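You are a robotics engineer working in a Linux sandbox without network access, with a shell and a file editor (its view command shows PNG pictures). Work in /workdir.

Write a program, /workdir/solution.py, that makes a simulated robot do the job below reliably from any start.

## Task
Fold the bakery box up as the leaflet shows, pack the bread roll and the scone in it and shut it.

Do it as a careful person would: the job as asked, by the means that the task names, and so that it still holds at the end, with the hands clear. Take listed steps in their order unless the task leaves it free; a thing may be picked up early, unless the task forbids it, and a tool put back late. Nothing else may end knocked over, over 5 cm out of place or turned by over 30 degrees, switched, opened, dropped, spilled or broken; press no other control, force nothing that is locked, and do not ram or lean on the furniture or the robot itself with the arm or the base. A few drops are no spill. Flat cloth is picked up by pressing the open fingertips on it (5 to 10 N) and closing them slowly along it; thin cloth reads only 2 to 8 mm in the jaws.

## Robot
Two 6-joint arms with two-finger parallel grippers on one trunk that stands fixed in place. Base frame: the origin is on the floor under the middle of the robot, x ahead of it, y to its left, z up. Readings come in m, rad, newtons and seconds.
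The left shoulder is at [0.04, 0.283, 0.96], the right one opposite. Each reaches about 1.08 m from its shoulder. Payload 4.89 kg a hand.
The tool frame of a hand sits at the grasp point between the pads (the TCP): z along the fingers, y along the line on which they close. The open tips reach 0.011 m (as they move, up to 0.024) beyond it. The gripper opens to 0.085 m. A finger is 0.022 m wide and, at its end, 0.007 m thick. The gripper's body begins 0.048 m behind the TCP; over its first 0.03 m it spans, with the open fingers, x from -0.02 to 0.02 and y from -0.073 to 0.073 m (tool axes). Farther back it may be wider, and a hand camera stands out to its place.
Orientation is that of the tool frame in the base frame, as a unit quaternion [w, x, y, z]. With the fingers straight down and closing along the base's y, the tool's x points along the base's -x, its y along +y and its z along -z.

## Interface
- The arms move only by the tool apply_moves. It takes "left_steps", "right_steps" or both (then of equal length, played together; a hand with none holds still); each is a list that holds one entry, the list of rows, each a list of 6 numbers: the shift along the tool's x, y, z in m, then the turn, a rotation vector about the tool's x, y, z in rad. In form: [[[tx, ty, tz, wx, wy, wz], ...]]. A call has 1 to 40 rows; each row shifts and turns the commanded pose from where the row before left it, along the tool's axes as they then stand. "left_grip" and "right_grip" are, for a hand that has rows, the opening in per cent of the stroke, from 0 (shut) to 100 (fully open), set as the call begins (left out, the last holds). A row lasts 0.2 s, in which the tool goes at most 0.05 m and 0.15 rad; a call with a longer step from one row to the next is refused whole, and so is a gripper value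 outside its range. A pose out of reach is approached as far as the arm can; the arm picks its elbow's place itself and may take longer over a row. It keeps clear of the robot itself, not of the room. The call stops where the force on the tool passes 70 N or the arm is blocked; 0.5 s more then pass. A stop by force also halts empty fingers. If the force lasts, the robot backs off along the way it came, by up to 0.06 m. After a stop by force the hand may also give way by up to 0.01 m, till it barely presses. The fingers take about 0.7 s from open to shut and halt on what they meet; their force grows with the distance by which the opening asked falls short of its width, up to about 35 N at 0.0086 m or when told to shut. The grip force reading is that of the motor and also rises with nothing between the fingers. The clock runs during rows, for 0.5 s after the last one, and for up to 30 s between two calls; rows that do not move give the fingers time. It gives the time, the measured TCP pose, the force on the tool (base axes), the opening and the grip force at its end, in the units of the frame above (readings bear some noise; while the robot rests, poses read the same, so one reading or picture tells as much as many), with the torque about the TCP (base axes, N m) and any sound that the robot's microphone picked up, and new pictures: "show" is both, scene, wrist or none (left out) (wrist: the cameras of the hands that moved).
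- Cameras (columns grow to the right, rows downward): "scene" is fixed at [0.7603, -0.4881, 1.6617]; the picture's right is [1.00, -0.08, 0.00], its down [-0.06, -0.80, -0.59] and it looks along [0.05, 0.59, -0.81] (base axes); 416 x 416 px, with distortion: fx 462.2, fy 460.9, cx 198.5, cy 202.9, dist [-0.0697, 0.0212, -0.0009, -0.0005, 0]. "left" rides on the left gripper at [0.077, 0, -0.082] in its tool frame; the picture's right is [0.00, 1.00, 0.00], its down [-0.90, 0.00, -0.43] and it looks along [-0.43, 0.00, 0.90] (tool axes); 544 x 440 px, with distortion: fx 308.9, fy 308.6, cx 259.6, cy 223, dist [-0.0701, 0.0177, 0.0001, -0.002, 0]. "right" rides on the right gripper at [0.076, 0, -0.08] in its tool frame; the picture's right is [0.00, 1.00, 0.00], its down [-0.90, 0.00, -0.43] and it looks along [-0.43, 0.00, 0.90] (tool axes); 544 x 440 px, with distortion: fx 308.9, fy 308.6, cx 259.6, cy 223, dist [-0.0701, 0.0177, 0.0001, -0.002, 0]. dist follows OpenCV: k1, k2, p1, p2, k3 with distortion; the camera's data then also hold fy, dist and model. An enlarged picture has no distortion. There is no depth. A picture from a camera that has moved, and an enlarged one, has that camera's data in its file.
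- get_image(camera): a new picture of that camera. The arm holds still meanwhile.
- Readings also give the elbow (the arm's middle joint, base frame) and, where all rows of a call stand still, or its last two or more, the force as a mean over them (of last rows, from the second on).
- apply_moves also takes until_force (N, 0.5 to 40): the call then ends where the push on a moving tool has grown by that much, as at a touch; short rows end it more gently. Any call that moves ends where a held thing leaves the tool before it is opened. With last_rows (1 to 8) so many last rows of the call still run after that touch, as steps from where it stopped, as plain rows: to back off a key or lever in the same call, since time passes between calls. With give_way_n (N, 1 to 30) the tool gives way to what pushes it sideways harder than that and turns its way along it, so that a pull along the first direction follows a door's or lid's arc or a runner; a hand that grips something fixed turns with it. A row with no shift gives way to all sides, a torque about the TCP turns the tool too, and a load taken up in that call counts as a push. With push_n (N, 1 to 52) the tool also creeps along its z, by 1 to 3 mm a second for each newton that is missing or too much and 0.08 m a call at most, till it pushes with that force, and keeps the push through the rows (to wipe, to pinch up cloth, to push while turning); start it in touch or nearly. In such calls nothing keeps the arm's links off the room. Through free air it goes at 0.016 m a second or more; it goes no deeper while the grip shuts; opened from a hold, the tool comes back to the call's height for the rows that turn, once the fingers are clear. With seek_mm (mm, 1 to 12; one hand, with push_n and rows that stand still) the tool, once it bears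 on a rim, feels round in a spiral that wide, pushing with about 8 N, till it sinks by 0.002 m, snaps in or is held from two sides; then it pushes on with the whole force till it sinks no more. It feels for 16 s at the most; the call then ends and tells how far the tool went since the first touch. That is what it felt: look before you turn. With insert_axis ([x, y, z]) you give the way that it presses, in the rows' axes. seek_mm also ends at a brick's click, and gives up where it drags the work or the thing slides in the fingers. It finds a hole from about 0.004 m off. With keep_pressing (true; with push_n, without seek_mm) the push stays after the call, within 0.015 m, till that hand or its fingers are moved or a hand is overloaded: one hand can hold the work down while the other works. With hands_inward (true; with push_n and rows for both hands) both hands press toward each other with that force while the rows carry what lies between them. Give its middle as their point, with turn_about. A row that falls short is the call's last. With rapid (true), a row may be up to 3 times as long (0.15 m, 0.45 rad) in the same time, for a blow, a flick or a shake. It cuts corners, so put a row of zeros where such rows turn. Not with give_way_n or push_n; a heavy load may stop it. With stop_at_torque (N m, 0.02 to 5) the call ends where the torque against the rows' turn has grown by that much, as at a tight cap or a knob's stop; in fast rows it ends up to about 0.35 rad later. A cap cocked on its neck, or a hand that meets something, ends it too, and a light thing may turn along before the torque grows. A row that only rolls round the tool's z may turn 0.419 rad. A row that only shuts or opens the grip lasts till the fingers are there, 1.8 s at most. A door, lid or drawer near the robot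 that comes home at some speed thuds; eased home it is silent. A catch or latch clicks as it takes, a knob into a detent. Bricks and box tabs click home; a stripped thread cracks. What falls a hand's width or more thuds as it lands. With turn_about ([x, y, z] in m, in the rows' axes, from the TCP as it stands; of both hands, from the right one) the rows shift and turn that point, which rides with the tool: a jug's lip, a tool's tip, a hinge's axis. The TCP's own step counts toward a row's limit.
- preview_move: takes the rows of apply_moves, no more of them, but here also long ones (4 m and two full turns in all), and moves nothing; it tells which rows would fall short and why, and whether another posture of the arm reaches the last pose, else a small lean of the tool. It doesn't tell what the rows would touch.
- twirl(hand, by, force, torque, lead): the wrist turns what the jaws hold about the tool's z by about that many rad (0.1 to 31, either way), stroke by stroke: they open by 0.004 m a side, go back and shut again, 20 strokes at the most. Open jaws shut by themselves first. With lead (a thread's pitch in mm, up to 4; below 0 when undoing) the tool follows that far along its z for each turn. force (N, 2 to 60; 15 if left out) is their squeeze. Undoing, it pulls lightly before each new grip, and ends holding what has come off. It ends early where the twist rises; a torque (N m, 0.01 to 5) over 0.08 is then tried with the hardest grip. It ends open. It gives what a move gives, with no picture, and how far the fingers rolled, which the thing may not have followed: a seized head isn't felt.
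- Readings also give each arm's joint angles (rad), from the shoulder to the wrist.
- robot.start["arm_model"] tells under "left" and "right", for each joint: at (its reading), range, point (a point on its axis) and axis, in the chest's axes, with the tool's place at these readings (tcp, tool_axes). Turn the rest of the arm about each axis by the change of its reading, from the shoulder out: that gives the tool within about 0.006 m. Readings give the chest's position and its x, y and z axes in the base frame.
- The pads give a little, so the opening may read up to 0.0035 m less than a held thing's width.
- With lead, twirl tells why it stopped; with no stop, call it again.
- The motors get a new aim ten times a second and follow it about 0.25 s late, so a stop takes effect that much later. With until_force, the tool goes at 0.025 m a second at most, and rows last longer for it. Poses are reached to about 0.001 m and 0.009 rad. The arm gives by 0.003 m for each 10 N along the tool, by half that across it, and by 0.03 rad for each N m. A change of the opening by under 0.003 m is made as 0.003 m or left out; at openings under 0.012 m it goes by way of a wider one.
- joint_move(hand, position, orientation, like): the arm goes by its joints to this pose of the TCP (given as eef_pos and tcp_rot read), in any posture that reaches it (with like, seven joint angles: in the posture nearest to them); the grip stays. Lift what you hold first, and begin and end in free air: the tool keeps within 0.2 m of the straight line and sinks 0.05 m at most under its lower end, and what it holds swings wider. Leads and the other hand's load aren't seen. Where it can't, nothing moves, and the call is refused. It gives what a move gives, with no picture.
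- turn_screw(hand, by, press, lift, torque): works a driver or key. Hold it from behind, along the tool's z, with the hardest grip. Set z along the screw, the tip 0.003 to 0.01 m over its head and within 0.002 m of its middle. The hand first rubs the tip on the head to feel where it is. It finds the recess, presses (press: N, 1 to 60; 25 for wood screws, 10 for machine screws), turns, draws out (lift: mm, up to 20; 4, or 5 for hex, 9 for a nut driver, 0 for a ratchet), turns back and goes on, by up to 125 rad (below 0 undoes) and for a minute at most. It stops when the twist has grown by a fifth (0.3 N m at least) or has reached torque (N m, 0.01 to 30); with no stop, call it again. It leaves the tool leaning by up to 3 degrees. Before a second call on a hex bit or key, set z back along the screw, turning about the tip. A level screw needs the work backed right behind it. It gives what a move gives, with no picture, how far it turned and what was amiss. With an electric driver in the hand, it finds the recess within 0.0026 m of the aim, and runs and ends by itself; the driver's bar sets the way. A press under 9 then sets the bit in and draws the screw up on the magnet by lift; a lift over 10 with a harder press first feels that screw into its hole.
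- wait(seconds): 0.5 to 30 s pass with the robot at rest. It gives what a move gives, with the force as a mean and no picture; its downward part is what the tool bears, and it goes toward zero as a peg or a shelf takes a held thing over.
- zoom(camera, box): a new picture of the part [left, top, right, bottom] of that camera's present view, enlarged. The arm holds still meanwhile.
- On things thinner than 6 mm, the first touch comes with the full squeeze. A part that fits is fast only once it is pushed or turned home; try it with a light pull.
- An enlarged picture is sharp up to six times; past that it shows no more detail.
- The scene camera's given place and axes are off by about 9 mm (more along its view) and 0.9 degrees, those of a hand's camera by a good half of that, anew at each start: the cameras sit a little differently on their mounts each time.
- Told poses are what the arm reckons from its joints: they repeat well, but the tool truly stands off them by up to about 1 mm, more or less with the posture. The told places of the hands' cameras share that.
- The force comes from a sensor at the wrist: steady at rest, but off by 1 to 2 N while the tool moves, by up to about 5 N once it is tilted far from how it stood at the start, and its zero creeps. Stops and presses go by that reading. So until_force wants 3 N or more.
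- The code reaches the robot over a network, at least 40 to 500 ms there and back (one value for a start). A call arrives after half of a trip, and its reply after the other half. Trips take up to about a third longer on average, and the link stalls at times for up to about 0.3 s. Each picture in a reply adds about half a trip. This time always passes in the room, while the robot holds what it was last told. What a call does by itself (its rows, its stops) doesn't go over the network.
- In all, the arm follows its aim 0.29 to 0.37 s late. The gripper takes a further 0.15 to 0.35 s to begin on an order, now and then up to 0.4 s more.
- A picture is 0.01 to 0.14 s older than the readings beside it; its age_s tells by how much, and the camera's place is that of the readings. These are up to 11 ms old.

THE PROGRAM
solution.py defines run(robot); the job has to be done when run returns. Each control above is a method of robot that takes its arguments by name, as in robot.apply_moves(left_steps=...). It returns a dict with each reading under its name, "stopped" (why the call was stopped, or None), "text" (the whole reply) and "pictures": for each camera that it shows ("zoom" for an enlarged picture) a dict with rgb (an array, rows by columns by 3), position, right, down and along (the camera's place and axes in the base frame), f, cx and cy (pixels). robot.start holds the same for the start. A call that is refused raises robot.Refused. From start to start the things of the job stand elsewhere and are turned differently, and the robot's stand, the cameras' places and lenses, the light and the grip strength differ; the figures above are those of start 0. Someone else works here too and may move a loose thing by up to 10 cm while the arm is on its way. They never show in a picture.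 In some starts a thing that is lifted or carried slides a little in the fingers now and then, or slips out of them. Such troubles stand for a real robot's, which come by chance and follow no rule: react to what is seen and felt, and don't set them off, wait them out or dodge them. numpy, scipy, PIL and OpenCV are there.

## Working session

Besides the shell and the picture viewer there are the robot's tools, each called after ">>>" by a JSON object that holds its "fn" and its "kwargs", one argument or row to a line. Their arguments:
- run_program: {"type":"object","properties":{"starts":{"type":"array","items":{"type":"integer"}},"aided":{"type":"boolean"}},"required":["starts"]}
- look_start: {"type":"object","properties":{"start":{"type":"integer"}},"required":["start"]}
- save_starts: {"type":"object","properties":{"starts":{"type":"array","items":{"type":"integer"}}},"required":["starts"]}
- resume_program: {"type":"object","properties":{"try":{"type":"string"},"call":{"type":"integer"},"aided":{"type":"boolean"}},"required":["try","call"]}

Start 0 reads:
time_s: 0.0
left_eef_pos: [0.5918, 0.206, 1.0449]
left_tcp_rot: [0.0, 0.0, 1.0, 0.0]
left_contact_force: [0.0, 0.0, 0.0]
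left_ft_torque: [0.0, 0.0, 0.0]
left_gripper_width: 0.0851
left_finger_force: 0.1
left_joint angles: [0.147, 0.18, 0.0, 1.625, 1.805, 1.571, 0.147]
left_elbow: [0.134, 0.4022, 1.3781]
right_eef_pos: [0.5374, -0.1603, 1.0003]
right_tcp_rot: [0.0, 0.002, 1.0, 0.001]
right_contact_force: [0.0, 0.0, 0.0]
right_ft_torque: [0.0, 0.0, 0.0]
right_gripper_width: 0.0851
right_finger_force: 0.0
right_joint angles: [0.25, 0.141, 0.0, 1.791, 1.932, 1.569, 0.251]
right_elbow: [0.1159, -0.3978, 1.3809]
chest position: [0.0, -0.0001, 0.9601]
chest axes: [[1.0, -0.0002, 0.0], [0.0002, 1.0, 0.0], [0.0, 0.0, 1.0]]
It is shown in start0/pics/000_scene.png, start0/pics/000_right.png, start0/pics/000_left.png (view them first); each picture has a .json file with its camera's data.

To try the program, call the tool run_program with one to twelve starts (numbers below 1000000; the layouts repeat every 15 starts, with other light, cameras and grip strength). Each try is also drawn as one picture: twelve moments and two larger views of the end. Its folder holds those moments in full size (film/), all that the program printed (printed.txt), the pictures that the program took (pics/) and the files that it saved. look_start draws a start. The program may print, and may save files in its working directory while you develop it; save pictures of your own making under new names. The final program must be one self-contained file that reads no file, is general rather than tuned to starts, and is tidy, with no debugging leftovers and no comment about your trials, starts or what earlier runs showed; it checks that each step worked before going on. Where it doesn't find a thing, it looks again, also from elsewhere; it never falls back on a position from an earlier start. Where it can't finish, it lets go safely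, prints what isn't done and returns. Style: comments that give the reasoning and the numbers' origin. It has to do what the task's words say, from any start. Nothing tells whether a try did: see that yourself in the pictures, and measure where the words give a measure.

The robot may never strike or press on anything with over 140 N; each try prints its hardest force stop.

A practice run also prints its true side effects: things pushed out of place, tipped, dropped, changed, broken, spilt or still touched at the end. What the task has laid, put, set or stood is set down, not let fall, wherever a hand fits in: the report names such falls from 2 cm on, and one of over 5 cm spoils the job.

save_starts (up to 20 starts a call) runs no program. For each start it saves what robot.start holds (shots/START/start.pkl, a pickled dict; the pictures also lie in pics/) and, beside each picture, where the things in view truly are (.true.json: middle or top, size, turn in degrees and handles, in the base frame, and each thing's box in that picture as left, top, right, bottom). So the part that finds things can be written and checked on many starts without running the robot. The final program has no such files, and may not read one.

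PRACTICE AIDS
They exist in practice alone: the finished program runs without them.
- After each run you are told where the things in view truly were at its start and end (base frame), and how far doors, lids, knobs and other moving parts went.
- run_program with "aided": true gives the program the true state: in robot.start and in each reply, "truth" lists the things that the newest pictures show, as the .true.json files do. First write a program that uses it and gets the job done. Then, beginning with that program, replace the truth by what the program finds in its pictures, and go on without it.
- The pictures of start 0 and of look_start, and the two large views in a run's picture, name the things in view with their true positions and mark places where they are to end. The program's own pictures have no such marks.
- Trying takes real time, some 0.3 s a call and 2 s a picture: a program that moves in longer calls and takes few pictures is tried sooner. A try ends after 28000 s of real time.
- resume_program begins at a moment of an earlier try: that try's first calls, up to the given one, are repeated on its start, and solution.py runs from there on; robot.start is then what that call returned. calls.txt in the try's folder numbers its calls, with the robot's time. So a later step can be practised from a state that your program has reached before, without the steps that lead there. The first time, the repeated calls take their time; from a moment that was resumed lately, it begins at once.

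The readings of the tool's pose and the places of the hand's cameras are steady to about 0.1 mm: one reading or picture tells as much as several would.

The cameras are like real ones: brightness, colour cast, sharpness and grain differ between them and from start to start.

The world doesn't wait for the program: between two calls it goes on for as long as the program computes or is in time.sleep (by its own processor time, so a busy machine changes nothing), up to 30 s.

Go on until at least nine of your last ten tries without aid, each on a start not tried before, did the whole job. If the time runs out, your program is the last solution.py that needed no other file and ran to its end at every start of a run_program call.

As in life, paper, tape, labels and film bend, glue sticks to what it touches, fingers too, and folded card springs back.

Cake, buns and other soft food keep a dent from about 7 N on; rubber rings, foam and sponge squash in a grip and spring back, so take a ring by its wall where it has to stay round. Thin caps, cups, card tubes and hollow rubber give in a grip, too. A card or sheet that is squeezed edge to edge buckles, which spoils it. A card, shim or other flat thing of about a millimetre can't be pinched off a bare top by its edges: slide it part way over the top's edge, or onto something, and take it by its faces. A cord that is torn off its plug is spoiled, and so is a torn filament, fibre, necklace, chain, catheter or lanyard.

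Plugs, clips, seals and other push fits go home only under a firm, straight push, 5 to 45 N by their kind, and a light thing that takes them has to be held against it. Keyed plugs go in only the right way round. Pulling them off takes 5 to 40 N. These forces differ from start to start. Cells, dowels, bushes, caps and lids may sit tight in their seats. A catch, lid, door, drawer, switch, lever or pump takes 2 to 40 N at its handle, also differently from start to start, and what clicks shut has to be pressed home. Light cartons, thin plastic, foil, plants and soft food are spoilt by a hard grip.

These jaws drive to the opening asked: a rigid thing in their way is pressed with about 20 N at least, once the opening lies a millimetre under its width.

```bash
cd /workdir; ls -laR . | head -60; cat start0/pics/*.json
```

```text
.:
total 16
drwxr-xr-x  4 agent agent 4096 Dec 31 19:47 .
drwxr-xr-x 22 root  root  4096 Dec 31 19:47 ..
drwxr-xr-x  2 agent agent 4096 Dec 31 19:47 pics
drwxr-xr-x  3 agent agent 4096 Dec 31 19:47 start0

./pics:
total 8
drwxr-xr-x 2 agent agent 4096 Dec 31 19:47 .
drwxr-xr-x 4 agent agent 4096 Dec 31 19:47 ..

./start0:
total 12
drwxr-xr-x 3 agent agent 4096 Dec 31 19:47 .
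drwxr-xr-x 4 agent agent 4096 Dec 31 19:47 ..
drwxr-xr-x 2 agent agent 4096 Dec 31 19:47 pics

./start0/pics:
total 1048
drwxr-xr-x 2 agent agent   4096 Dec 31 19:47 .
drwxr-xr-x 3 agent agent   4096 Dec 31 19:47 ..
-rw-r--r-- 1 agent agent    271 Jan  1  1970 000_left.json
-rw-r--r-- 1 agent agent 374360 Jan  1  1970 000_left.png
-rw-r--r-- 1 agent agent    273 Jan  1  1970 000_right.json
-rw-r--r-- 1 agent agent 396310 Jan  1  1970 000_right.png
-rw-r--r-- 1 agent agent    277 Jan  1  1970 000_scene.json
-rw-r--r-- 1 agent agent 276255 Jan  1  1970 000_scene.png
{"position": [0.5155, 0.206, 1.1257], "right": [-0.0012, 1.0, 0.001], "down": [0.9035, 0.0007, 0.4287], "along": [0.4287, 0.0014, -0.9035], "f": 308.9, "cx": 259.6, "cy": 223.0, "fy": 308.6, "dist": [-0.0701, 0.0177, 0.0001, -0.002, 0], "model": "radial", "age_s": 0.084}{"position": [0.4608, -0.1603, 1.0804], "right": [0.002, 1.0, 0.0012], "down": [0.9031, -0.0023, 0.4294], "along": [0.4294, 0.0003, -0.9031], "f": 308.9, "cx": 259.6, "cy": 223.0, "fy": 308.6, "dist": [-0.0701, 0.0177, 0.0001, -0.002, 0], "model": "radial", "age_s": 0.098}{"position": [0.7603, -0.4881, 1.6617], "right": [0.997, -0.0775, 0.0], "down": [-0.0624, -0.8029, -0.5928], "along": [0.0459, 0.591, -0.8054], "f": 462.2, "cx": 198.5, "cy": 202.9, "fy": 460.9, "dist": [-0.0697, 0.0212, -0.0009, -0.0005, 0], "model": "radial", "age_s": 0.071}
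```

View /workdir/start0/pics/000_scene.png

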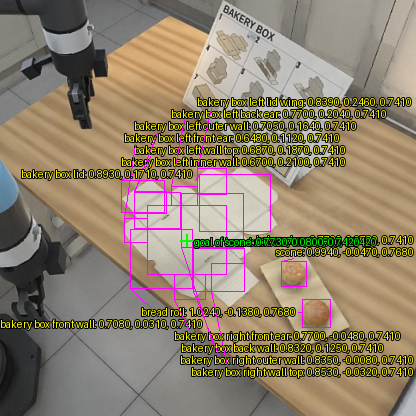

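View /workdir/start0/pics/000_right.png

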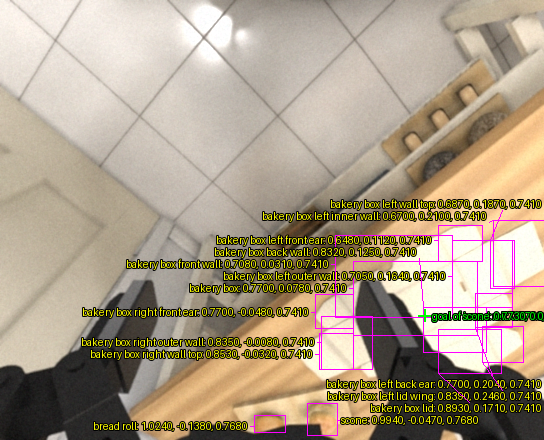

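View /workdir/start0/pics/000_left.png

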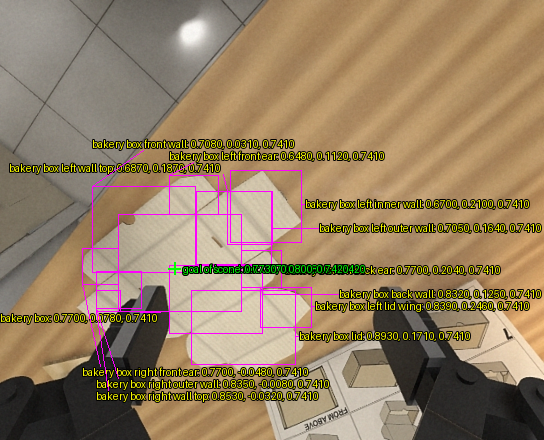

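>>> {"fn": "save_starts", "kwargs": {
  "starts": [0,1,2,3,4,5,6,7,8,9,10,11,12,13,14]
}}

```text
shots/0: start.pkl, pics/000_scene.true.json, pics/000_right.true.json, pics/000_left.true.json
shots/1: start.pkl, pics/000_scene.true.json, pics/000_right.true.json, pics/000_left.true.json
shots/2: start.pkl, pics/000_scene.true.json, pics/000_right.true.json, pics/000_left.true.json
shots/3: start.pkl, pics/000_scene.true.json, pics/000_right.true.json, pics/000_left.true.json
shots/4: start.pkl, pics/000_scene.true.json, pics/000_right.true.json, pics/000_left.true.json
shots/5: start.pkl, pics/000_scene.true.json, pics/000_right.true.json, pics/000_left.true.json
shots/6: start.pkl, pics/000_scene.true.json, pics/000_right.true.json, pics/000_left.true.json
shots/7: start.pkl, pics/000_scene.true.json, pics/000_right.true.json, pics/000_left.true.json
shots/8: start.pkl, pics/000_scene.true.json, pics/000_right.true.json, pics/000_left.true.json
shots/9: start.pkl, pics/000_scene.true.json, pics/000_right.true.json, pics/000_left.true.json
shots/10: start.pkl, pics/000_scene.true.json, pics/000_right.true.json, pics/000_left.true.json
shots/11: start.pkl, pics/000_scene.true.json, pics/000_right.true.json, pics/000_left.true.json
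shots/12: start.pkl, pics/000_scene.true.json, pics/000_right.true.json, pics/000_left.true.json
shots/13: start.pkl, pics/000_scene.true.json, pics/000_right.true.json, pics/000_left.true.json
shots/14: start.pkl, pics/000_scene.true.json, pics/000_right.true.json, pics/000_left.true.json
```

```bash
cd /workdir; ls -la . shots shots/0 shots/0/pics; nproc; free -g; python3 -c "import numpy, scipy, cv2, PIL; print(numpy.__version__, scipy.__version__, cv2.__version__, PIL.__version__)"; pip list 2>/dev/null | head -50
```

```text
.:
total 20
drwxr-xr-x  5 agent agent 4096 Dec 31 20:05 .
drwxr-xr-x 22 root  root  4096 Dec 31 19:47 ..
drwxr-xr-x  2 agent agent 4096 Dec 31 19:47 pics
drwxr-xr-x 17 agent agent 4096 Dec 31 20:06 shots
drwxr-xr-x  3 agent agent 4096 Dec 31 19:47 start0

shots:
total 68
drwxr-xr-x 17 agent agent 4096 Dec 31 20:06 .
drwxr-xr-x  5 agent agent 4096 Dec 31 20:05 ..
drwxr-xr-x  3 agent agent 4096 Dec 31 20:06 0
drwxr-xr-x  3 agent agent 4096 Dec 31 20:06 1
drwxr-xr-x  3 agent agent 4096 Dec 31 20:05 10
drwxr-xr-x  3 agent agent 4096 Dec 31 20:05 11
drwxr-xr-x  3 agent agent 4096 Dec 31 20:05 12
drwxr-xr-x  3 agent agent 4096 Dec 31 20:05 13
drwxr-xr-x  3 agent agent 4096 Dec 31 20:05 14
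drwxr-xr-x  3 agent agent 4096 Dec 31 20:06 2
drwxr-xr-x  3 agent agent 4096 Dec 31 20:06 3
drwxr-xr-x  3 agent agent 4096 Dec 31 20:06 4
drwxr-xr-x  3 agent agent 4096 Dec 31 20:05 5
drwxr-xr-x  3 agent agent 4096 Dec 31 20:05 6
drwxr-xr-x  3 agent agent 4096 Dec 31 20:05 7
drwxr-xr-x  3 agent agent 4096 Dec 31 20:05 8
drwxr-xr-x  3 agent agent 4096 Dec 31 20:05 9

shots/0:
total 1928
drwxr-xr-x  3 agent agent    4096 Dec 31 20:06 .
drwxr-xr-x 17 agent agent    4096 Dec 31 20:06 ..
drwxr-xr-x  2 agent agent    4096 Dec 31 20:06 pics
-rw-r--r--  1 agent agent 1960356 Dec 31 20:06 start.pkl

shots/0/pics:
total 1016
drwxr-xr-x 2 agent agent   4096 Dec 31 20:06 .
drwxr-xr-x 3 agent agent   4096 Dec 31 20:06 ..
-rw-r--r-- 1 agent agent    271 Jan  1  1970 000_left.json
-rw-r--r-- 1 agent agent 362146 Jan  1  1970 000_left.png
-rw-r--r-- 1 agent agent   3319 Jan  1  1970 000_left.true.json
-rw-r--r-- 1 agent agent    273 Jan  1  1970 000_right.json
-rw-r--r-- 1 agent agent 384744 Jan  1  1970 000_right.png
-rw-r--r-- 1 agent agent   3381 Jan  1  1970 000_right.true.json
-rw-r--r-- 1 agent agent    277 Jan  1  1970 000_scene.json
-rw-r--r-- 1 agent agent 256356 Jan  1  1970 000_scene.png
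-rw-r--r-- 1 agent agent   3381 Jan  1  1970 000_scene.true.json
2
               total        used        free      shared  buff/cache   available
Mem:               3           0           3           0           0           3
Swap:              0           0           0
2.3.5 1.16.1 4.12.0 12.3.0
```

```bash
cd /workdir; python3 -c "
import json,pickle
for t in json.load(open('shots/0/pics/000_scene.true.json')) if isinstance(json.load(open('shots/0/pics/000_scene.true.json')),list) else [json.load(open('shots/0/pics/000_scene.true.json'))]: print(t)
s=pickle.load(open('shots/0/start.pkl','rb'))
for k,v in s.items():
    if k!='pictures': print(k, v)
print({k:(v if k!='rgb' else v.shape) for k,v in s['pictures']['scene'].items()})
"
python3 -c "
from PIL import Image
import numpy as np
ims=[Image.open(f'/workdir/shots/{i}/pics/000_scene.png') for i in range(15)]
W=Image.new('RGB',(416*4,416*4))
for i,im in enumerate(ims): W.paste(im,(416*(i%4),416*(i//4)))
W.save('/tmp/all.png')
ims[0].resize((1248,1248),Image.LANCZOS).save('/tmp/s0.png')
"
```

```text
{'time_s': 0.0, 'things': [{'name': 'bakery box', 'centre': [0.77, 0.078, 0.741], 'size': [0.161, 0.102, 0.002], 'yaw': -53.0, 'tilt': 0, 'foot_top_z': [0.74, 0.742], 'box': [147, 205, 226, 274]}, {'name': 'bread roll', 'centre': [1.024, -0.138, 0.768], 'size': [0.057, 0.057, 0.036], 'yaw': 108.0, 'tilt': 0, 'foot_top_z': [0.75, 0.786], 'box': [302, 299, 330, 327]}, {'name': 'bakery box inside', 'top': [0.773, 0.08, 0.742], 'size': [0.122, 0.076], 'yaw': -53.0}, {'name': 'scone', 'centre': [0.994, -0.047, 0.768], 'size': [0.052, 0.053, 0.037], 'yaw': 108.0, 'tilt': 0, 'foot_top_z': [0.75, 0.787], 'box': [281, 261, 306, 286]}, {'name': 'bakery box left inner wall', 'centre': [0.67, 0.21, 0.741], 'handles': [[0.658, 0.225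, 0.741]], 'moves': 'turns', 'axis': [0.8, 0.6, 0.0], 'pivot': [0.686, 0.189, 0.741], 'now': -0.0, 'shut_open': [90.0, 0.0], 'box': [121, 180, 164, 212]}, {'name': 'bakery box left wall top', 'centre': [0.687, 0.187, 0.741], 'moves': 'turns', 'axis': [0.8, 0.6, 0.0], 'pivot': [0.688, 0.185, 0.741], 'now': -0.0, 'shut_open': [90.0, 0.0], 'box': [134, 191, 166, 213]}, {'name': 'bakery box left front ear', 'centre': [0.648, 0.112, 0.741], 'handles': [[0.641, 0.127, 0.741]], 'moves': 'turns', 'axis': [0.8, 0.6, 0.0], 'pivot': [0.66, 0.093, 0.741], 'now': -0.0, 'shut_open': [90.0, 0.0], 'box': [124, 218, 147, 242]}, {'name': 'bakery box left outer wall', 'centre': [0.705, 0.164, 0.741], 'moves': 'turns', 'axis': [0.8, 0.6, 0.0], 'pivot': [0.721, 0.142, 0.741], 'now': -0.0, 'shut_open': [90.0, 0.0], 'box': [134, 192, 180, 228]}, {'name': 'bakery box left back ear', 'centre': [0.77, 0.204, 0.741], 'handles': [[0.757, 0.215, 0.741]], 'moves': 'turns', 'axis': [0.8, 0.6, 0.0], 'pivot': [0.785, 0.188, 0.741], 'now': 0.0, 'shut_open': [90.0, 0.0], 'box': [171, 186, 197, 205]}, {'name': 'bakery box front wall', 'centre': [0.708, 0.031, 0.741], 'moves': 'turns', 'axis': [-0.6, 0.8, 0.0], 'pivot': [0.729, 0.047, 0.741], 'now': 0.0, 'shut_open': [90.0, 0.0], 'box': [130, 229, 192, 288]}, {'name': 'bakery box right front ear', 'centre': [0.77, -0.048, 0.741], 'handles': [[0.783, -0.06, 0.741]], 'moves': 'turns', 'axis': [-0.8, -0.6, 0.0], 'pivot': [0.755, -0.032, 0.741], 'now': -0.0, 'shut_open': [90.0, 0.0], 'box': [174, 274, 205, 299]}, {'name': 'bakery box left lid wing', 'centre': [0.839, 0.246, 0.741], 'handles': [[0.836, 0.267, 0.741]], 'moves': 'turns', 'axis': [0.8, 0.6, 0.0], 'pivot': [0.849, 0.229, 0.741], 'now': 0.0, 'shut_open': [90.0, 0.0], 'box': [197, 168, 226, 194]}, {'name':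 'bakery box back wall', 'centre': [0.832, 0.125, 0.741], 'moves': 'turns', 'axis': [0.6, -0.8, 0.0], 'pivot': [0.811, 0.109, 0.741], 'now': -0.0, 'shut_open': [90.0, 0.0], 'box': [181, 193, 243, 247]}, {'name': 'bakery box right outer wall', 'centre': [0.835, -0.008, 0.741], 'moves': 'turns', 'axis': [-0.8, -0.6, 0.0], 'pivot': [0.819, 0.013, 0.741], 'now': -0.0, 'shut_open': [90.0, 0.0], 'box': [193, 248, 244, 291]}, {'name': 'bakery box right wall top', 'centre': [0.853, -0.032, 0.741], 'moves': 'turns', 'axis': [-0.8, -0.6, 0.0], 'pivot': [0.851, -0.03, 0.741], 'now': -0.0, 'shut_open': [90.0, 0.0], 'box': [211, 263, 244, 291]}, {'name': 'bakery box lid', 'centre': [0.893, 0.171, 0.741], 'moves': 'turns', 'axis': [0.6, -0.8, 0.0], 'pivot': [0.854, 0.141, 0.741], 'now': -0.0, 'shut_open': [90.0, 0.0], 'box': [199, 174, 270, 231]}]}
stopped None
text time_s: 0.0
left_eef_pos: [0.5918, 0.206, 1.0449]
left_tcp_rot: [0.0, 0.0, 1.0, 0.0]
left_contact_force: [0.0, 0.0, 0.0]
left_ft_torque: [0.0, 0.0, 0.0]
left_gripper_width: 0.0851
left_finger_force: 0.1
left_joint angles: [0.147, 0.18, 0.0, 1.625, 1.805, 1.571, 0.147]
left_elbow: [0.134, 0.4022, 1.3781]
right_eef_pos: [0.5374, -0.1603, 1.0003]
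right_tcp_rot: [0.0, 0.002, 1.0, 0.001]
right_contact_force: [0.0, 0.0, 0.0]
right_ft_torque: [0.0, 0.0, 0.0]
right_gripper_width: 0.0851
right_finger_force: 0.0
right_joint angles: [0.25, 0.141, 0.0, 1.791, 1.932, 1.569, 0.251]
right_elbow: [0.1159, -0.3978, 1.3809]
chest position: [0.0, -0.0001, 0.9601]
chest axes: [[1.0, -0.0002, 0.0], [0.0002, 1.0, 0.0], [0.0, 0.0, 1.0]]
time_s 0.0
left_eef_pos [0.5918, 0.206, 1.0449]
left_tcp_rot [0.0, 0.0, 1.0, 0.0]
left_contact_force [0.0, 0.0, 0.0]
left_ft_torque [0.0, 0.0, 0.0]
left_gripper_width 0.0851
left_finger_force 0.1
left_joint angles [0.147, 0.18, 0.0, 1.625, 1.805, 1.571, 0.147]
left_elbow [0.134, 0.4022, 1.3781]
right_eef_pos [0.5374, -0.1603, 1.0003]
right_tcp_rot [0.0, 0.002, 1.0, 0.001]
right_contact_force [0.0, 0.0, 0.0]
right_ft_torque [0.0, 0.0, 0.0]
right_gripper_width 0.0851
right_finger_force 0.0
right_joint angles [0.25, 0.141, 0.0, 1.791, 1.932, 1.569, 0.251]
right_elbow [0.1159, -0.3978, 1.3809]
chest position [0.0, -0.0001, 0.9601]
chest axes [[1.0, -0.0002, 0.0], [0.0002, 1.0, 0.0], [0.0, 0.0, 1.0]]
arm_model {'left': {'at': [0.14661, 0.17994, 0.0, 1.6256, 1.80519, 1.57149, 0.14696], 'range': [[-2.96706, 2.96706], [-1.65806, 1.95477], [0.0, 0.0], [0.03491, 2.86234], [-1.15192, 4.76475], [-2.96706, 2.96706], [-3.05433, 3.05433]], 'point': [[0.06, 0.42, 0.0], [0.0399, 0.2835, 0.0], [0.0399, 0.2835, 0.0], [0.1343, 0.402, 0.4181], [0.5114, 0.3463, 0.327], [0.4929, 0.2207, 0.327], [0.5918, 0.2061, 0.2269]], 'axis': [[0.0, 0.0, -1.0], [0.146, 0.9893, 0.0], [0.0, 0.0, 0.0], [0.146, 0.9893, 0.0], [-0.146, -0.9893, 0.0], [0.9893, -0.146, -0.0003], [0.0002, -0.0007, 1.0]], 'slides': [False, False, False, False, False, False, False], 'tcp': [0.5918, 0.2062, 0.0849], 'tool_axes': [[-1.0, -0.0005, 0.0002], [-0.0005,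 1.0, 0.0007], [-0.0002, 0.0007, -1.0]]}, 'right': {'at': [0.24888, 0.14137, 0.0, 1.79088, 1.93278, 1.56992, 0.25168], 'range': [[-2.96706, 2.96706], [-1.65806, 1.95477], [0.0, 0.0], [0.03491, 2.86234], [-1.15192, 4.76475], [-2.96706, 2.96706], [-3.05433, 3.05433]], 'point': [[0.06, -0.42, 0.0], [0.026, -0.2863, 0.0], [0.026, -0.2863, 0.0], [0.1163, -0.3985, 0.4208], [0.4717, -0.3082, 0.2821], [0.4404, -0.1851, 0.2821], [0.5374, -0.1603, 0.1822]], 'axis': [[0.0, 0.0, 1.0], [-0.2463, 0.9692, 0.0], [0.0, 0.0, 0.0], [-0.2463, 0.9692, 0.0], [0.2463, -0.9692, 0.0], [-0.9692, -0.2463, -0.0005], [0.0003, 0.001, -1.0]], 'slides': [False, False, False, False, False, False, False], 'tcp': [0.5374, -0.1602, 0.0401], 'tool_axes': [[-1.0, 0.0027, -0.0003], [0.0027, 1.0, 0.001], [0.0003, 0.001, -1.0]]}}
{'position': array([ 0.7603, -0.4881,  1.6617]), 'right': array([ 0.997 , -0.0775,  0.    ]), 'down': array([-0.0624, -0.8029, -0.5928]), 'along': array([ 0.0459,  0.591 , -0.8054]), 'f': 462.2, 'cx': 198.5, 'cy': 202.9, 'fy': 460.9, 'dist': array([-0.0697,  0.0212, -0.0009, -0.0005,  0.    ]), 'model': 'radial', 'age_s': 0.071, 'rgb': (416, 416, 3)}
```

View /tmp/all.png

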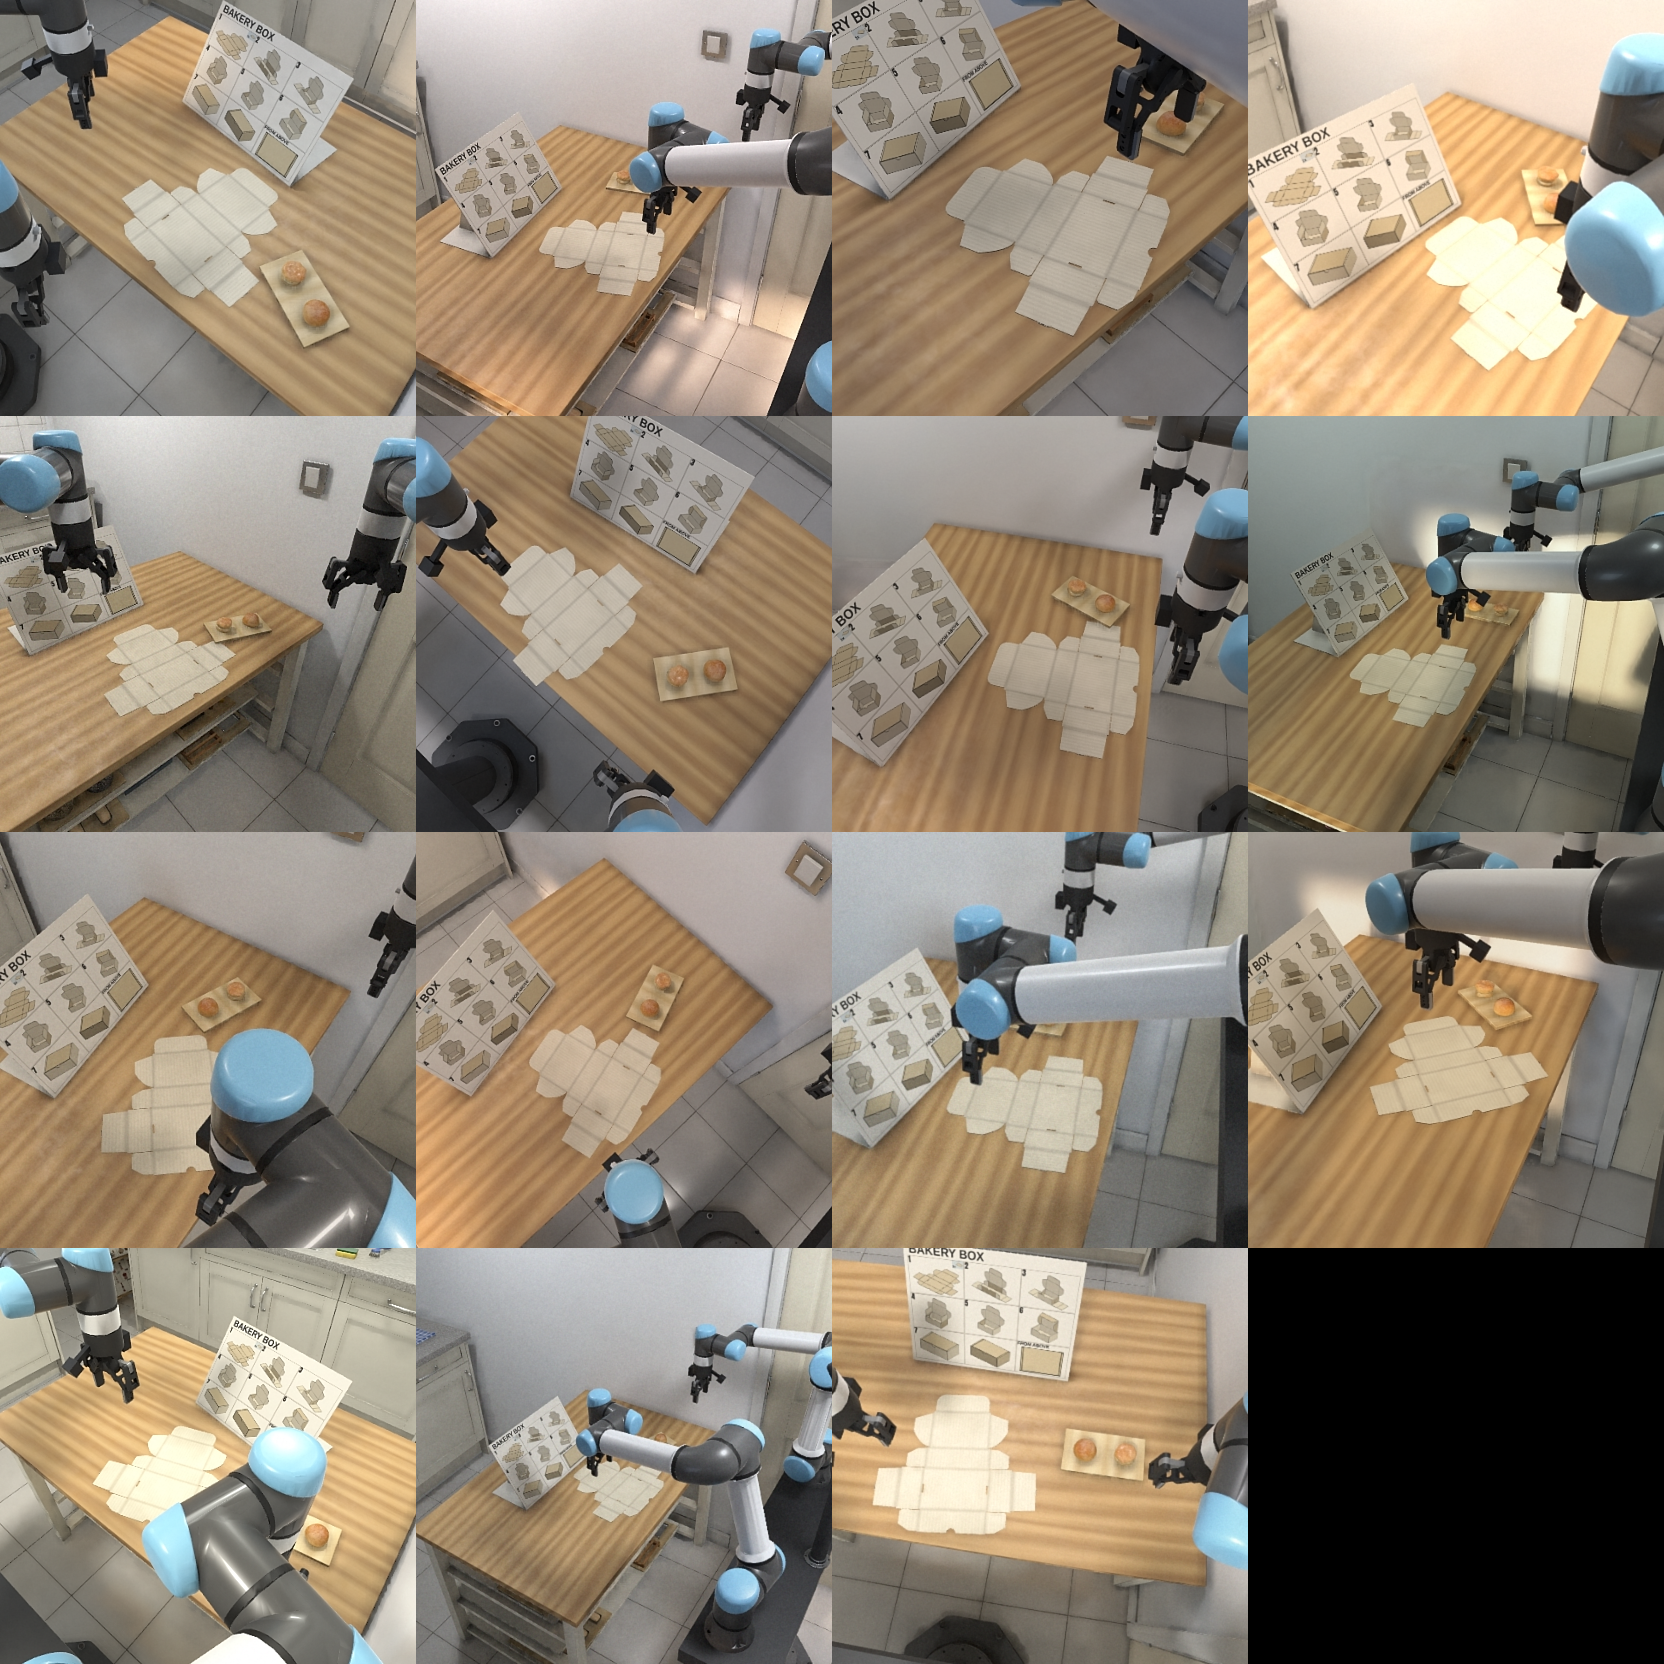

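View /tmp/s0.png

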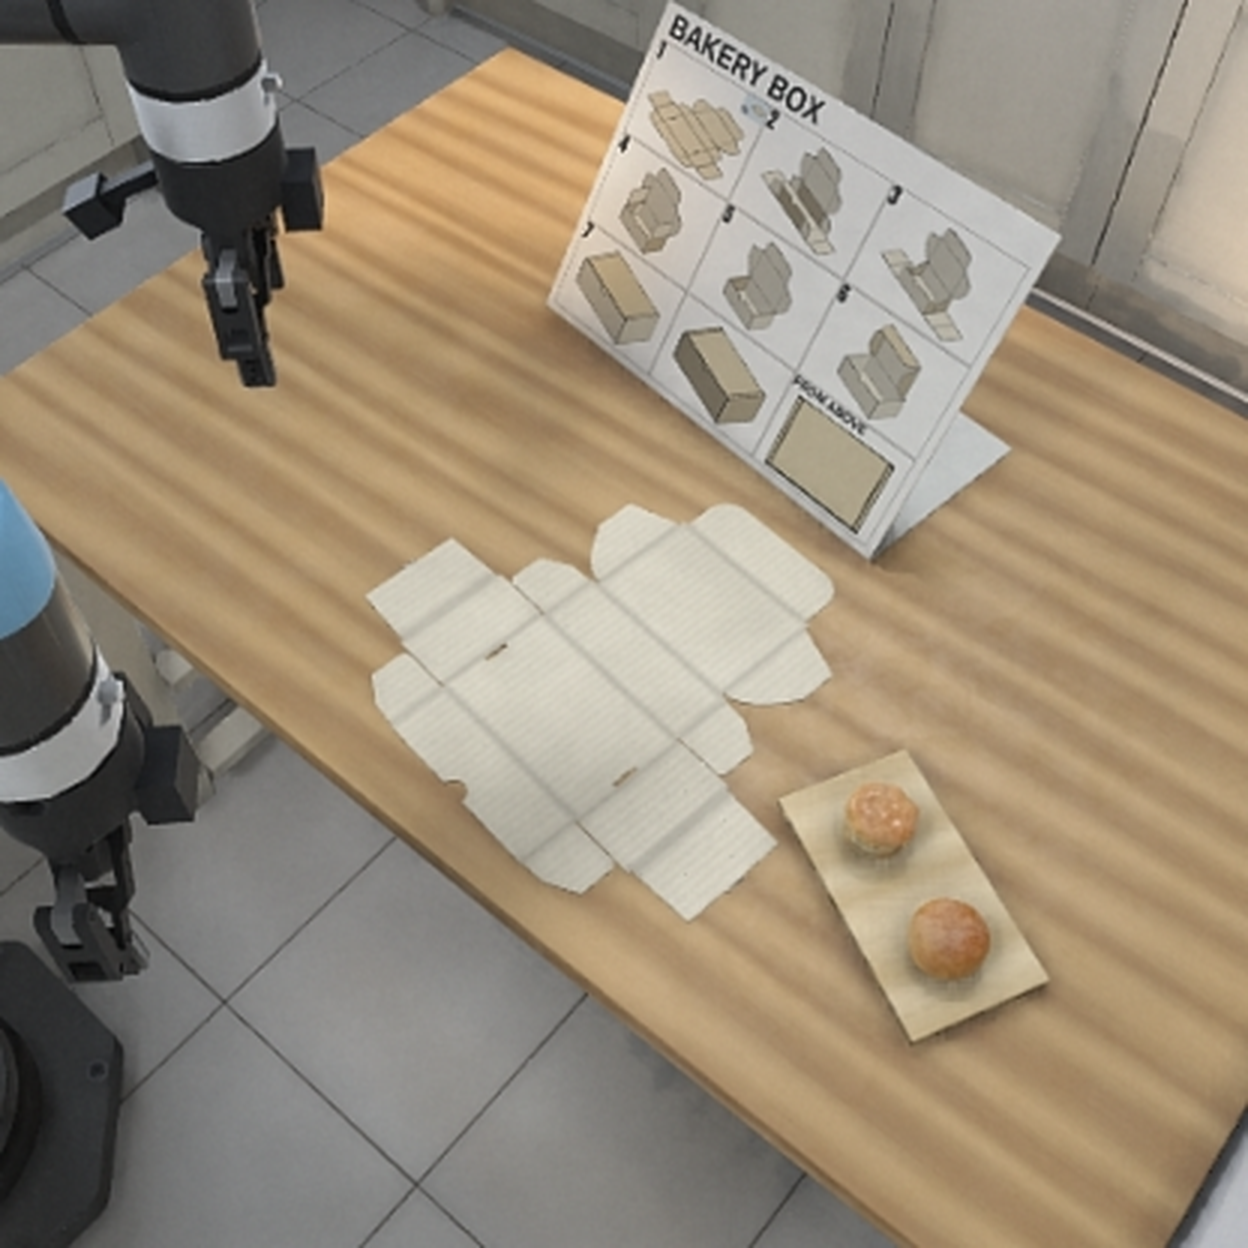

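```bash
cd /workdir; python3 -c "
import json,pickle,glob
for i in range(15):
    T={}
    for c in ['scene','left','right']:
        for t in json.load(open(f'shots/{i}/pics/000_{c}.true.json'))['things']: T[t['name']]=t
    b=T['bakery box']
    s=pickle.load(open(f'shots/{i}/start.pkl','rb'))
    print(i,b['centre'],b['size'],b['yaw'],'|',[(n,T[n]['centre'],T[n]['size']) for n in ['bread roll','scone'] if n in T], s['left_eef_pos'],s['right_eef_pos'], s['chest position'])
    if i==0: print(list(T))
    print('   ', [n for n in T if not n.startswith('bakery')], len(T), s['pictures']['scene']['position'], s['pictures']['left']['f'], s['pictures']['left']['rgb'].shape)
"
cat > solution.py <<'E'
import numpy as np
def run(robot):
    for t in robot.start['truth']['things'] if isinstance(robot.start['truth'],dict) else robot.start['truth']: print(t)
    robot.zoom(camera='scene', box=[180,0,360,190])
    robot.zoom(camera='scene', box=[195,15,275,95])
    robot.zoom(camera='scene', box=[270,50,350,130])
    robot.zoom(camera='scene', box=[110,160,290,320])
E
```

```text
0 [0.77, 0.078, 0.741] [0.161, 0.102, 0.002] -53.0 | [('bread roll', [1.024, -0.138, 0.768], [0.057, 0.057, 0.036]), ('scone', [0.994, -0.047, 0.768], [0.052, 0.053, 0.037])] [0.5918, 0.206, 1.0449] [0.5374, -0.1603, 1.0003] [0.0, -0.0001, 0.9601]
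['bakery box', 'bread roll', 'bakery box inside', 'scone', 'bakery box left inner wall', 'bakery box left wall top', 'bakery box left front ear', 'bakery box left outer wall', 'bakery box left back ear', 'bakery box front wall', 'bakery box right front ear', 'bakery box left lid wing', 'bakery box back wall', 'bakery box right outer wall', 'bakery box right wall top', 'bakery box lid']
    ['bread roll', 'scone'] 16 [ 0.7603 -0.4881  1.6617] 308.9 (440, 544, 3)
1 [0.695, 0.02, 0.741] [0.161, 0.102, 0.002] -72.0 | [('bread roll', [0.788, -0.329, 0.768], [0.057, 0.057, 0.036]), ('scone', [0.881, -0.305, 0.768], [0.052, 0.053, 0.037])] [0.5453, 0.1318, 0.9749] [0.4644, -0.3139, 1.0428] [0.0002, 0.0, 0.9597]
    ['bread roll', 'scone'] 16 [0.1187 1.1226 1.754 ] 308.9 (440, 544, 3)
2 [0.682, -0.011, 0.741] [0.161, 0.102, 0.002] -67.0 | [('bread roll', [0.763, -0.317, 0.768], [0.057, 0.057, 0.036]), ('scone', [0.782, -0.411, 0.768], [0.052, 0.053, 0.037])] [0.5578, 0.0529, 1.0603] [0.6474, -0.4345, 0.992] [0.0, -0.0001, 0.96]
    ['bread roll', 'scone', 'cooling board'] 16 [0.3217 0.4131 1.3882] 308.9 (440, 544, 3)
3 [0.724, -0.034, 0.741] [0.161, 0.102, 0.002] -98.0 | [('bread roll', [0.803, -0.273, 0.768], [0.057, 0.057, 0.036]), ('scone', [0.863, -0.347, 0.768], [0.052, 0.053, 0.037])] [0.6026, 0.1295, 1.0334] [0.4594, -0.3214, 1.0227] [0.0, 0.0001, 0.9599]
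    ['bread roll', 'scone'] 16 [0.5088 0.5216 1.4803] 308.9 (440, 544, 3)
4 [0.765, 0.135, 0.741] [0.161, 0.102, 0.002] -48.0 | [('bread roll', [1.013, -0.089, 0.768], [0.057, 0.057, 0.036]), ('scone', [0.974, -0.001, 0.77], [0.052, 0.053, 0.037])] [0.6897, 0.3101, 1.0477] [0.6734, -0.2522, 1.0516] [-0.0001, 0.0, 0.9599]
    ['bread roll', 'scone'] 16 [0.0737 0.0299 1.4144] 308.9 (440, 544, 3)
5 [0.674, -0.026, 0.741] [0.161, 0.102, 0.002] -5.0 | [('bread roll', [0.802, -0.372, 0.768], [0.057, 0.057, 0.036]), ('scone', [0.73, -0.309, 0.768], [0.052, 0.053, 0.037])] [0.6219, 0.1332, 1.0386] [0.4871, -0.3549, 1.0765] [0.0, 0.0001, 0.9599]
    ['bread roll', 'scone'] 16 [ 0.5745 -0.25    1.7148] 308.9 (440, 544, 3)
6 [0.688, -0.063, 0.741] [0.161, 0.102, 0.002] -89.0 | [('bread roll', [0.7, -0.312, 0.769], [0.057, 0.057, 0.036]), ('scone', [0.788, -0.351, 0.769], [0.052, 0.053, 0.037])] [0.5583, 0.0483, 1.0212] [0.6146, -0.3787, 1.0089] [0.0001, 0.0001, 0.9599]
    ['bread roll', 'scone', 'cooling board'] 16 [0.6872 0.5081 1.5687] 308.9 (440, 544, 3)
7 [0.755, 0.079, 0.741] [0.161, 0.102, 0.002] -86.0 | [('bread roll', [0.792, -0.356, 0.768], [0.057, 0.057, 0.036]), ('scone', [0.696, -0.355, 0.768], [0.052, 0.053, 0.037])] [0.6698, 0.1255, 0.9883] [0.6255, -0.295, 0.9828] [0.0002, 0.0, 0.96]
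    ['bread roll', 'scone', 'cooling board'] 16 [0.1935 1.2235 1.7481] 308.9 (440, 544, 3)
8 [0.736, -0.023, 0.741] [0.161, 0.102, 0.002] -139.0 | [('bread roll', [0.893, -0.325, 0.768], [0.057, 0.057, 0.036]), ('scone', [0.861, -0.415, 0.768], [0.052, 0.053, 0.037])] [0.5512, 0.1006, 1.037] [0.5269, -0.3837, 1.0454] [0.0, 0.0, 0.9601]
    ['bread roll', 'scone'] 16 [0.5014 0.2433 1.5546] 308.9 (440, 544, 3)
9 [0.795, -0.09, 0.741] [0.161, 0.102, 0.002] -74.0 | [('bread roll', [0.902, -0.337, 0.768], [0.057, 0.057, 0.036]), ('scone', [0.937, -0.426, 0.768], [0.052, 0.053, 0.037])] [0.6103, 0.0392, 0.9812] [0.4689, -0.4268, 0.9935] [-0.0001, 0.0, 0.96]
    ['bread roll', 'scone'] 16 [0.6561 0.0292 1.7577] 308.9 (440, 544, 3)
10 [0.539, 0.015, 0.741] [0.161, 0.102, 0.002] -83.0 | [('bread roll', [0.648, -0.312, 0.768], [0.057, 0.057, 0.036]), ('scone', [0.744, -0.31, 0.768], [0.052, 0.053, 0.037])] [0.6352, 0.2021, 0.9956] [0.5847, -0.3162, 1.0184] [0.0001, 0.0002, 0.9601]
    ['bread roll', 'scone', 'cooling board'] 16 [0.3498 0.9013 1.5966] 308.9 (440, 544, 3)
11 [0.594, -0.034, 0.741] [0.161, 0.102, 0.002] -137.0 | [('bread roll', [0.596, -0.325, 0.768], [0.057, 0.057, 0.036]), ('scone', [0.672, -0.384, 0.768], [0.052, 0.053, 0.037])] [0.6155, 0.0266, 1.0016] [0.4798, -0.4406, 1.0071] [0.0003, -0.0, 0.9601]
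    ['bread roll', 'scone', 'cooling board'] 16 [0.2466 0.7864 1.5243] 308.9 (440, 544, 3)
12 [0.569, -0.028, 0.741] [0.161, 0.102, 0.002] -72.0 | [('bread roll', [0.693, -0.409, 0.768], [0.057, 0.057, 0.036]), ('scone', [0.679, -0.315, 0.768], [0.052, 0.053, 0.037])] [0.5543, 0.0824, 1.039] [0.414, -0.3779, 0.9794] [-0.0001, 0.0001, 0.96]
    ['bread roll', 'scone', 'cooling board'] 16 [ 0.1723 -0.458   1.5283] 308.9 (440, 544, 3)
13 [0.684, -0.024, 0.741] [0.161, 0.102, 0.002] -93.0 | [('bread roll', [0.73, -0.375, 0.768], [0.057, 0.057, 0.036]), ('scone', [0.762, -0.284, 0.768], [0.052, 0.053, 0.037])] [0.6578, 0.1974, 1.0403] [0.543, -0.3495, 1.0717] [-0.0001, 0.0002, 0.9599]
    ['bread roll', 'scone', 'cooling board'] 16 [-0.161   1.3525  2.1981] 308.9 (440, 544, 3)
14 [0.537, 0.013, 0.741] [0.161, 0.102, 0.002] -83.0 | [('bread roll', [0.679, -0.282, 0.768], [0.057, 0.057, 0.036]), ('scone', [0.679, -0.378, 0.768], [0.052, 0.053, 0.037])] [0.5432, 0.1409, 1.0101] [0.5225, -0.4263, 1.0587] [-0.0002, 0.0001, 0.9601]
    ['bread roll', 'scone'] 16 [ 0.2941 -0.198   1.7043] 308.9 (440, 544, 3)
```

>>> {"fn": "run_program", "kwargs": {
  "starts": [0],
  "aided": true
}}

```text
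start 0: the program ran to its end; ended at 1 s after 4 calls; force stops 0; side effects: none; picture: runs/002_start0/film.png
truly, at the start (base frame, m): bakery box middle [0.77, 0.078, 0.741], turned -53.0 degrees; bread roll middle [1.024, -0.138, 0.768], turned 108.0 degrees; bakery box inside top [0.773, 0.08, 0.742], turned -53.0 degrees; scone middle [0.994, -0.047, 0.768], turned 108.0 degrees; bakery box left inner wall middle [0.67, 0.21, 0.741], turned to -0.0 degrees (shut 90.0, open 0.0); bakery box left wall top middle [0.687, 0.187, 0.741], turned to -0.0 degrees (shut 90.0, open 0.0); bakery box left front ear middle [0.648, 0.112, 0.741], turned to -0.0 degrees (shut 90.0, open 0.0); bakery box left outer wall middle [0.705, 0.164, 0.741], turned to -0.0 degrees (shut 90.0, open 0.0); bakery box left back ear middle [0.77, 0.204, 0.741], turned to 0.0 degrees (shut 90.0, open 0.0); bakery box front wall middle [0.708, 0.031, 0.741], turned to 0.0 degrees (shut 90.0, open 0.0); bakery box right front ear middle [0.77, -0.048, 0.741], turned to -0.0 degrees (shut 90.0, open 0.0); bakery box left lid wing middle [0.839, 0.246, 0.741], turned to 0.0 degrees (shut 90.0, open 0.0); bakery box back wall middle [0.832, 0.125, 0.741], turned to -0.0 degrees (shut 90.0, open 0.0); bakery box right outer wall middle [0.835, -0.008, 0.741], turned to -0.0 degrees (shut 90.0, open 0.0); bakery box right wall top middle [0.853, -0.032, 0.741], turned to -0.0 degrees (shut 90.0, open 0.0); bakery box lid middle [0.893, 0.171, 0.741], turned to -0.0 degrees (shut 90.0, open 0.0)
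truly, at the end (base frame, m): bakery box middle [0.77, 0.078, 0.741], turned -53.0 degrees; bread roll middle [1.024, -0.138, 0.768], turned 108.0 degrees; bakery box inside top [0.773, 0.08, 0.742], turned -53.0 degrees; scone middle [0.994, -0.047, 0.768], turned 108.0 degrees; bakery box left inner wall middle [0.67, 0.21, 0.741], turned to -0.0 degrees (shut 90.0, open 0.0); bakery box left wall top middle [0.687, 0.187, 0.741], turned to -0.0 degrees (shut 90.0, open 0.0); bakery box left front ear middle [0.648, 0.112, 0.741], turned to -0.0 degrees (shut 90.0, open 0.0); bakery box left outer wall middle [0.705, 0.164, 0.741], turned to -0.0 degrees (shut 90.0, open 0.0); bakery box left back ear middle [0.77, 0.204, 0.741], turned to 0.0 degrees (shut 90.0, open 0.0); bakery box front wall middle [0.708, 0.031, 0.741], turned to 0.0 degrees (shut 90.0, open 0.0); bakery box right front ear middle [0.77, -0.048, 0.741], turned to -0.0 degrees (shut 90.0, open 0.0); bakery box left lid wing middle [0.839, 0.246, 0.741], turned to 0.0 degrees (shut 90.0, open 0.0); bakery box back wall middle [0.832, 0.125, 0.741], turned to -0.0 degrees (shut 90.0, open 0.0); bakery box right outer wall middle [0.835, -0.008, 0.741], turned to -0.0 degrees (shut 90.0, open 0.0); bakery box right wall top middle [0.853, -0.032, 0.741], turned to -0.0 degrees (shut 90.0, open 0.0); bakery box lid middle [0.893, 0.171, 0.741], turned to -0.0 degrees (shut 90.0, open 0.0)
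truly, parts that move: bakery box left inner wall turns from 90 (shut) to 0 (open) degrees: -0 at the start, -0 to -0 on the way, -0 at the end; bakery box left wall top turns from 90 (shut) to 0 (open) degrees: -0 at the start, -0 to -0 on the way, -0 at the end; bakery box left front ear turns from 90 (shut) to 0 (open) degrees: -0 at the start, -0 to -0 on the way, -0 at the end; bakery box left outer wall turns from 90 (shut) to 0 (open) degrees: -0 at the start, -0 to -0 on the way, -0 at the end; bakery box left back ear turns from 90 (shut) to 0 (open) degrees: 0 at the start, 0 to 0 on the way, 0 at the end; bakery box front wall turns from 90 (shut) to 0 (open) degrees: 0 at the start, 0 to 0 on the way, 0 at the end; bakery box right front ear turns from 90 (shut) to 0 (open) degrees: -0 at the start, -0 to -0 on the way, -0 at the end; bakery box left lid wing turns from 90 (shut) to 0 (open) degrees: 0 at the start, 0 to 0 on the way, 0 at the end
e': [0.994, -0.047, 0.768], 'size': [0.052, 0.053, 0.037], 'yaw': 108.0, 'tilt': 0, 'foot_top_z': [0.75, 0.787]}
{'name': 'bakery box left inner wall', 'centre': [0.67, 0.21, 0.741], 'handles': [[0.658, 0.225, 0.741]], 'moves': 'turns', 'axis': [0.8, 0.6, 0.0], 'pivot': [0.686, 0.189, 0.741], 'now': -0.0, 'shut_open': [90.0, 0.0]}
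{'name': 'bakery box left wall top', 'centre': [0.687, 0.187, 0.741], 'moves': 'turns', 'axis': [0.8, 0.6, 0.0], 'pivot': [0.688, 0.185, 0.741], 'now': -0.0, 'shut_open': [90.0, 0.0]}
{'name': 'bakery box left front ear', 'centre': [0.648, 0.112, 0.741], 'handles': [[0.641, 0.127, 0.741]], 'moves': 'turns', 'axis': [0.8, 0.6, 0.0], 'pivot': [0.66, 0.093, 0.741], 'now': -0.0, 'shut_open': [90.0, 0.0]}
{'name': 'bakery box left outer wall', 'centre': [0.705, 0.164, 0.741], 'moves': 'turns', 'axis': [0.8, 0.6, 0.0], 'pivot': [0.721, 0.142, 0.741], 'now': -0.0, 'shut_open': [90.0, 0.0]}
{'name': 'bakery box left back ear', 'centre': [0.77, 0.204, 0.741], 'handles': [[0.757, 0.215, 0.741]], 'moves': 'turns', 'axis': [0.8, 0.6, 0.0], 'pivot': [0.785, 0.188, 0.741], 'now': 0.0, 'shut_open': [90.0, 0.0]}
{'name': 'bakery box front wall', 'centre': [0.708, 0.031, 0.741], 'moves': 'turns', 'axis': [-0.6, 0.8, 0.0], 'pivot': [0.729, 0.047, 0.741], 'now': 0.0, 'shut_open': [90.0, 0.0]}
{'name': 'bakery box right front ear', 'centre': [0.77, -0.048, 0.741], 'handles': [[0.783, -0.06, 0.741]], 'moves': 'turns', 'axis': [-0.8, -0.6, 0.0], 'pivot': [0.755, -0.032, 0.741], 'now': -0.0, 'shut_open': [90.0, 0.0]}
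{'name': 'bakery box left lid wing', 'centre': [0.839, 0.246, 0.741], 'handles': [[0.836, 0.267, 0.741]], 'moves': 'turns', 'axis': [0.8, 0.6, 0.0], 'pivot': [0.849, 0.229, 0.741], 'now': 0.0, 'shut_open': [90.0, 0.0]}
{'name': 'bakery box back wall', 'centre': [0.832, 0.125, 0.741], 'moves': 'turns', 'axis': [0.6, -0.8, 0.0], 'pivot': [0.811, 0.109, 0.741], 'now': -0.0, 'shut_open': [90.0, 0.0]}
{'name': 'bakery box right outer wall', 'centre': [0.835, -0.008, 0.741], 'moves': 'turns', 'axis': [-0.8, -0.6, 0.0], 'pivot': [0.819, 0.013, 0.741], 'now': -0.0, 'shut_open': [90.0, 0.0]}
{'name': 'bakery box right wall top', 'centre': [0.853, -0.032, 0.741], 'moves': 'turns', 'axis': [-0.8, -0.6, 0.0], 'pivot': [0.851, -0.03, 0.741], 'now': -0.0, 'shut_open': [90.0, 0.0]}
{'name': 'bakery box lid', 'centre': [0.893, 0.171, 0.741], 'moves': 'turns', 'axis': [0.6, -0.8, 0.0], 'pivot': [0.854, 0.141, 0.741], 'now': -0.0, 'shut_open': [90.0, 0.0]}
```

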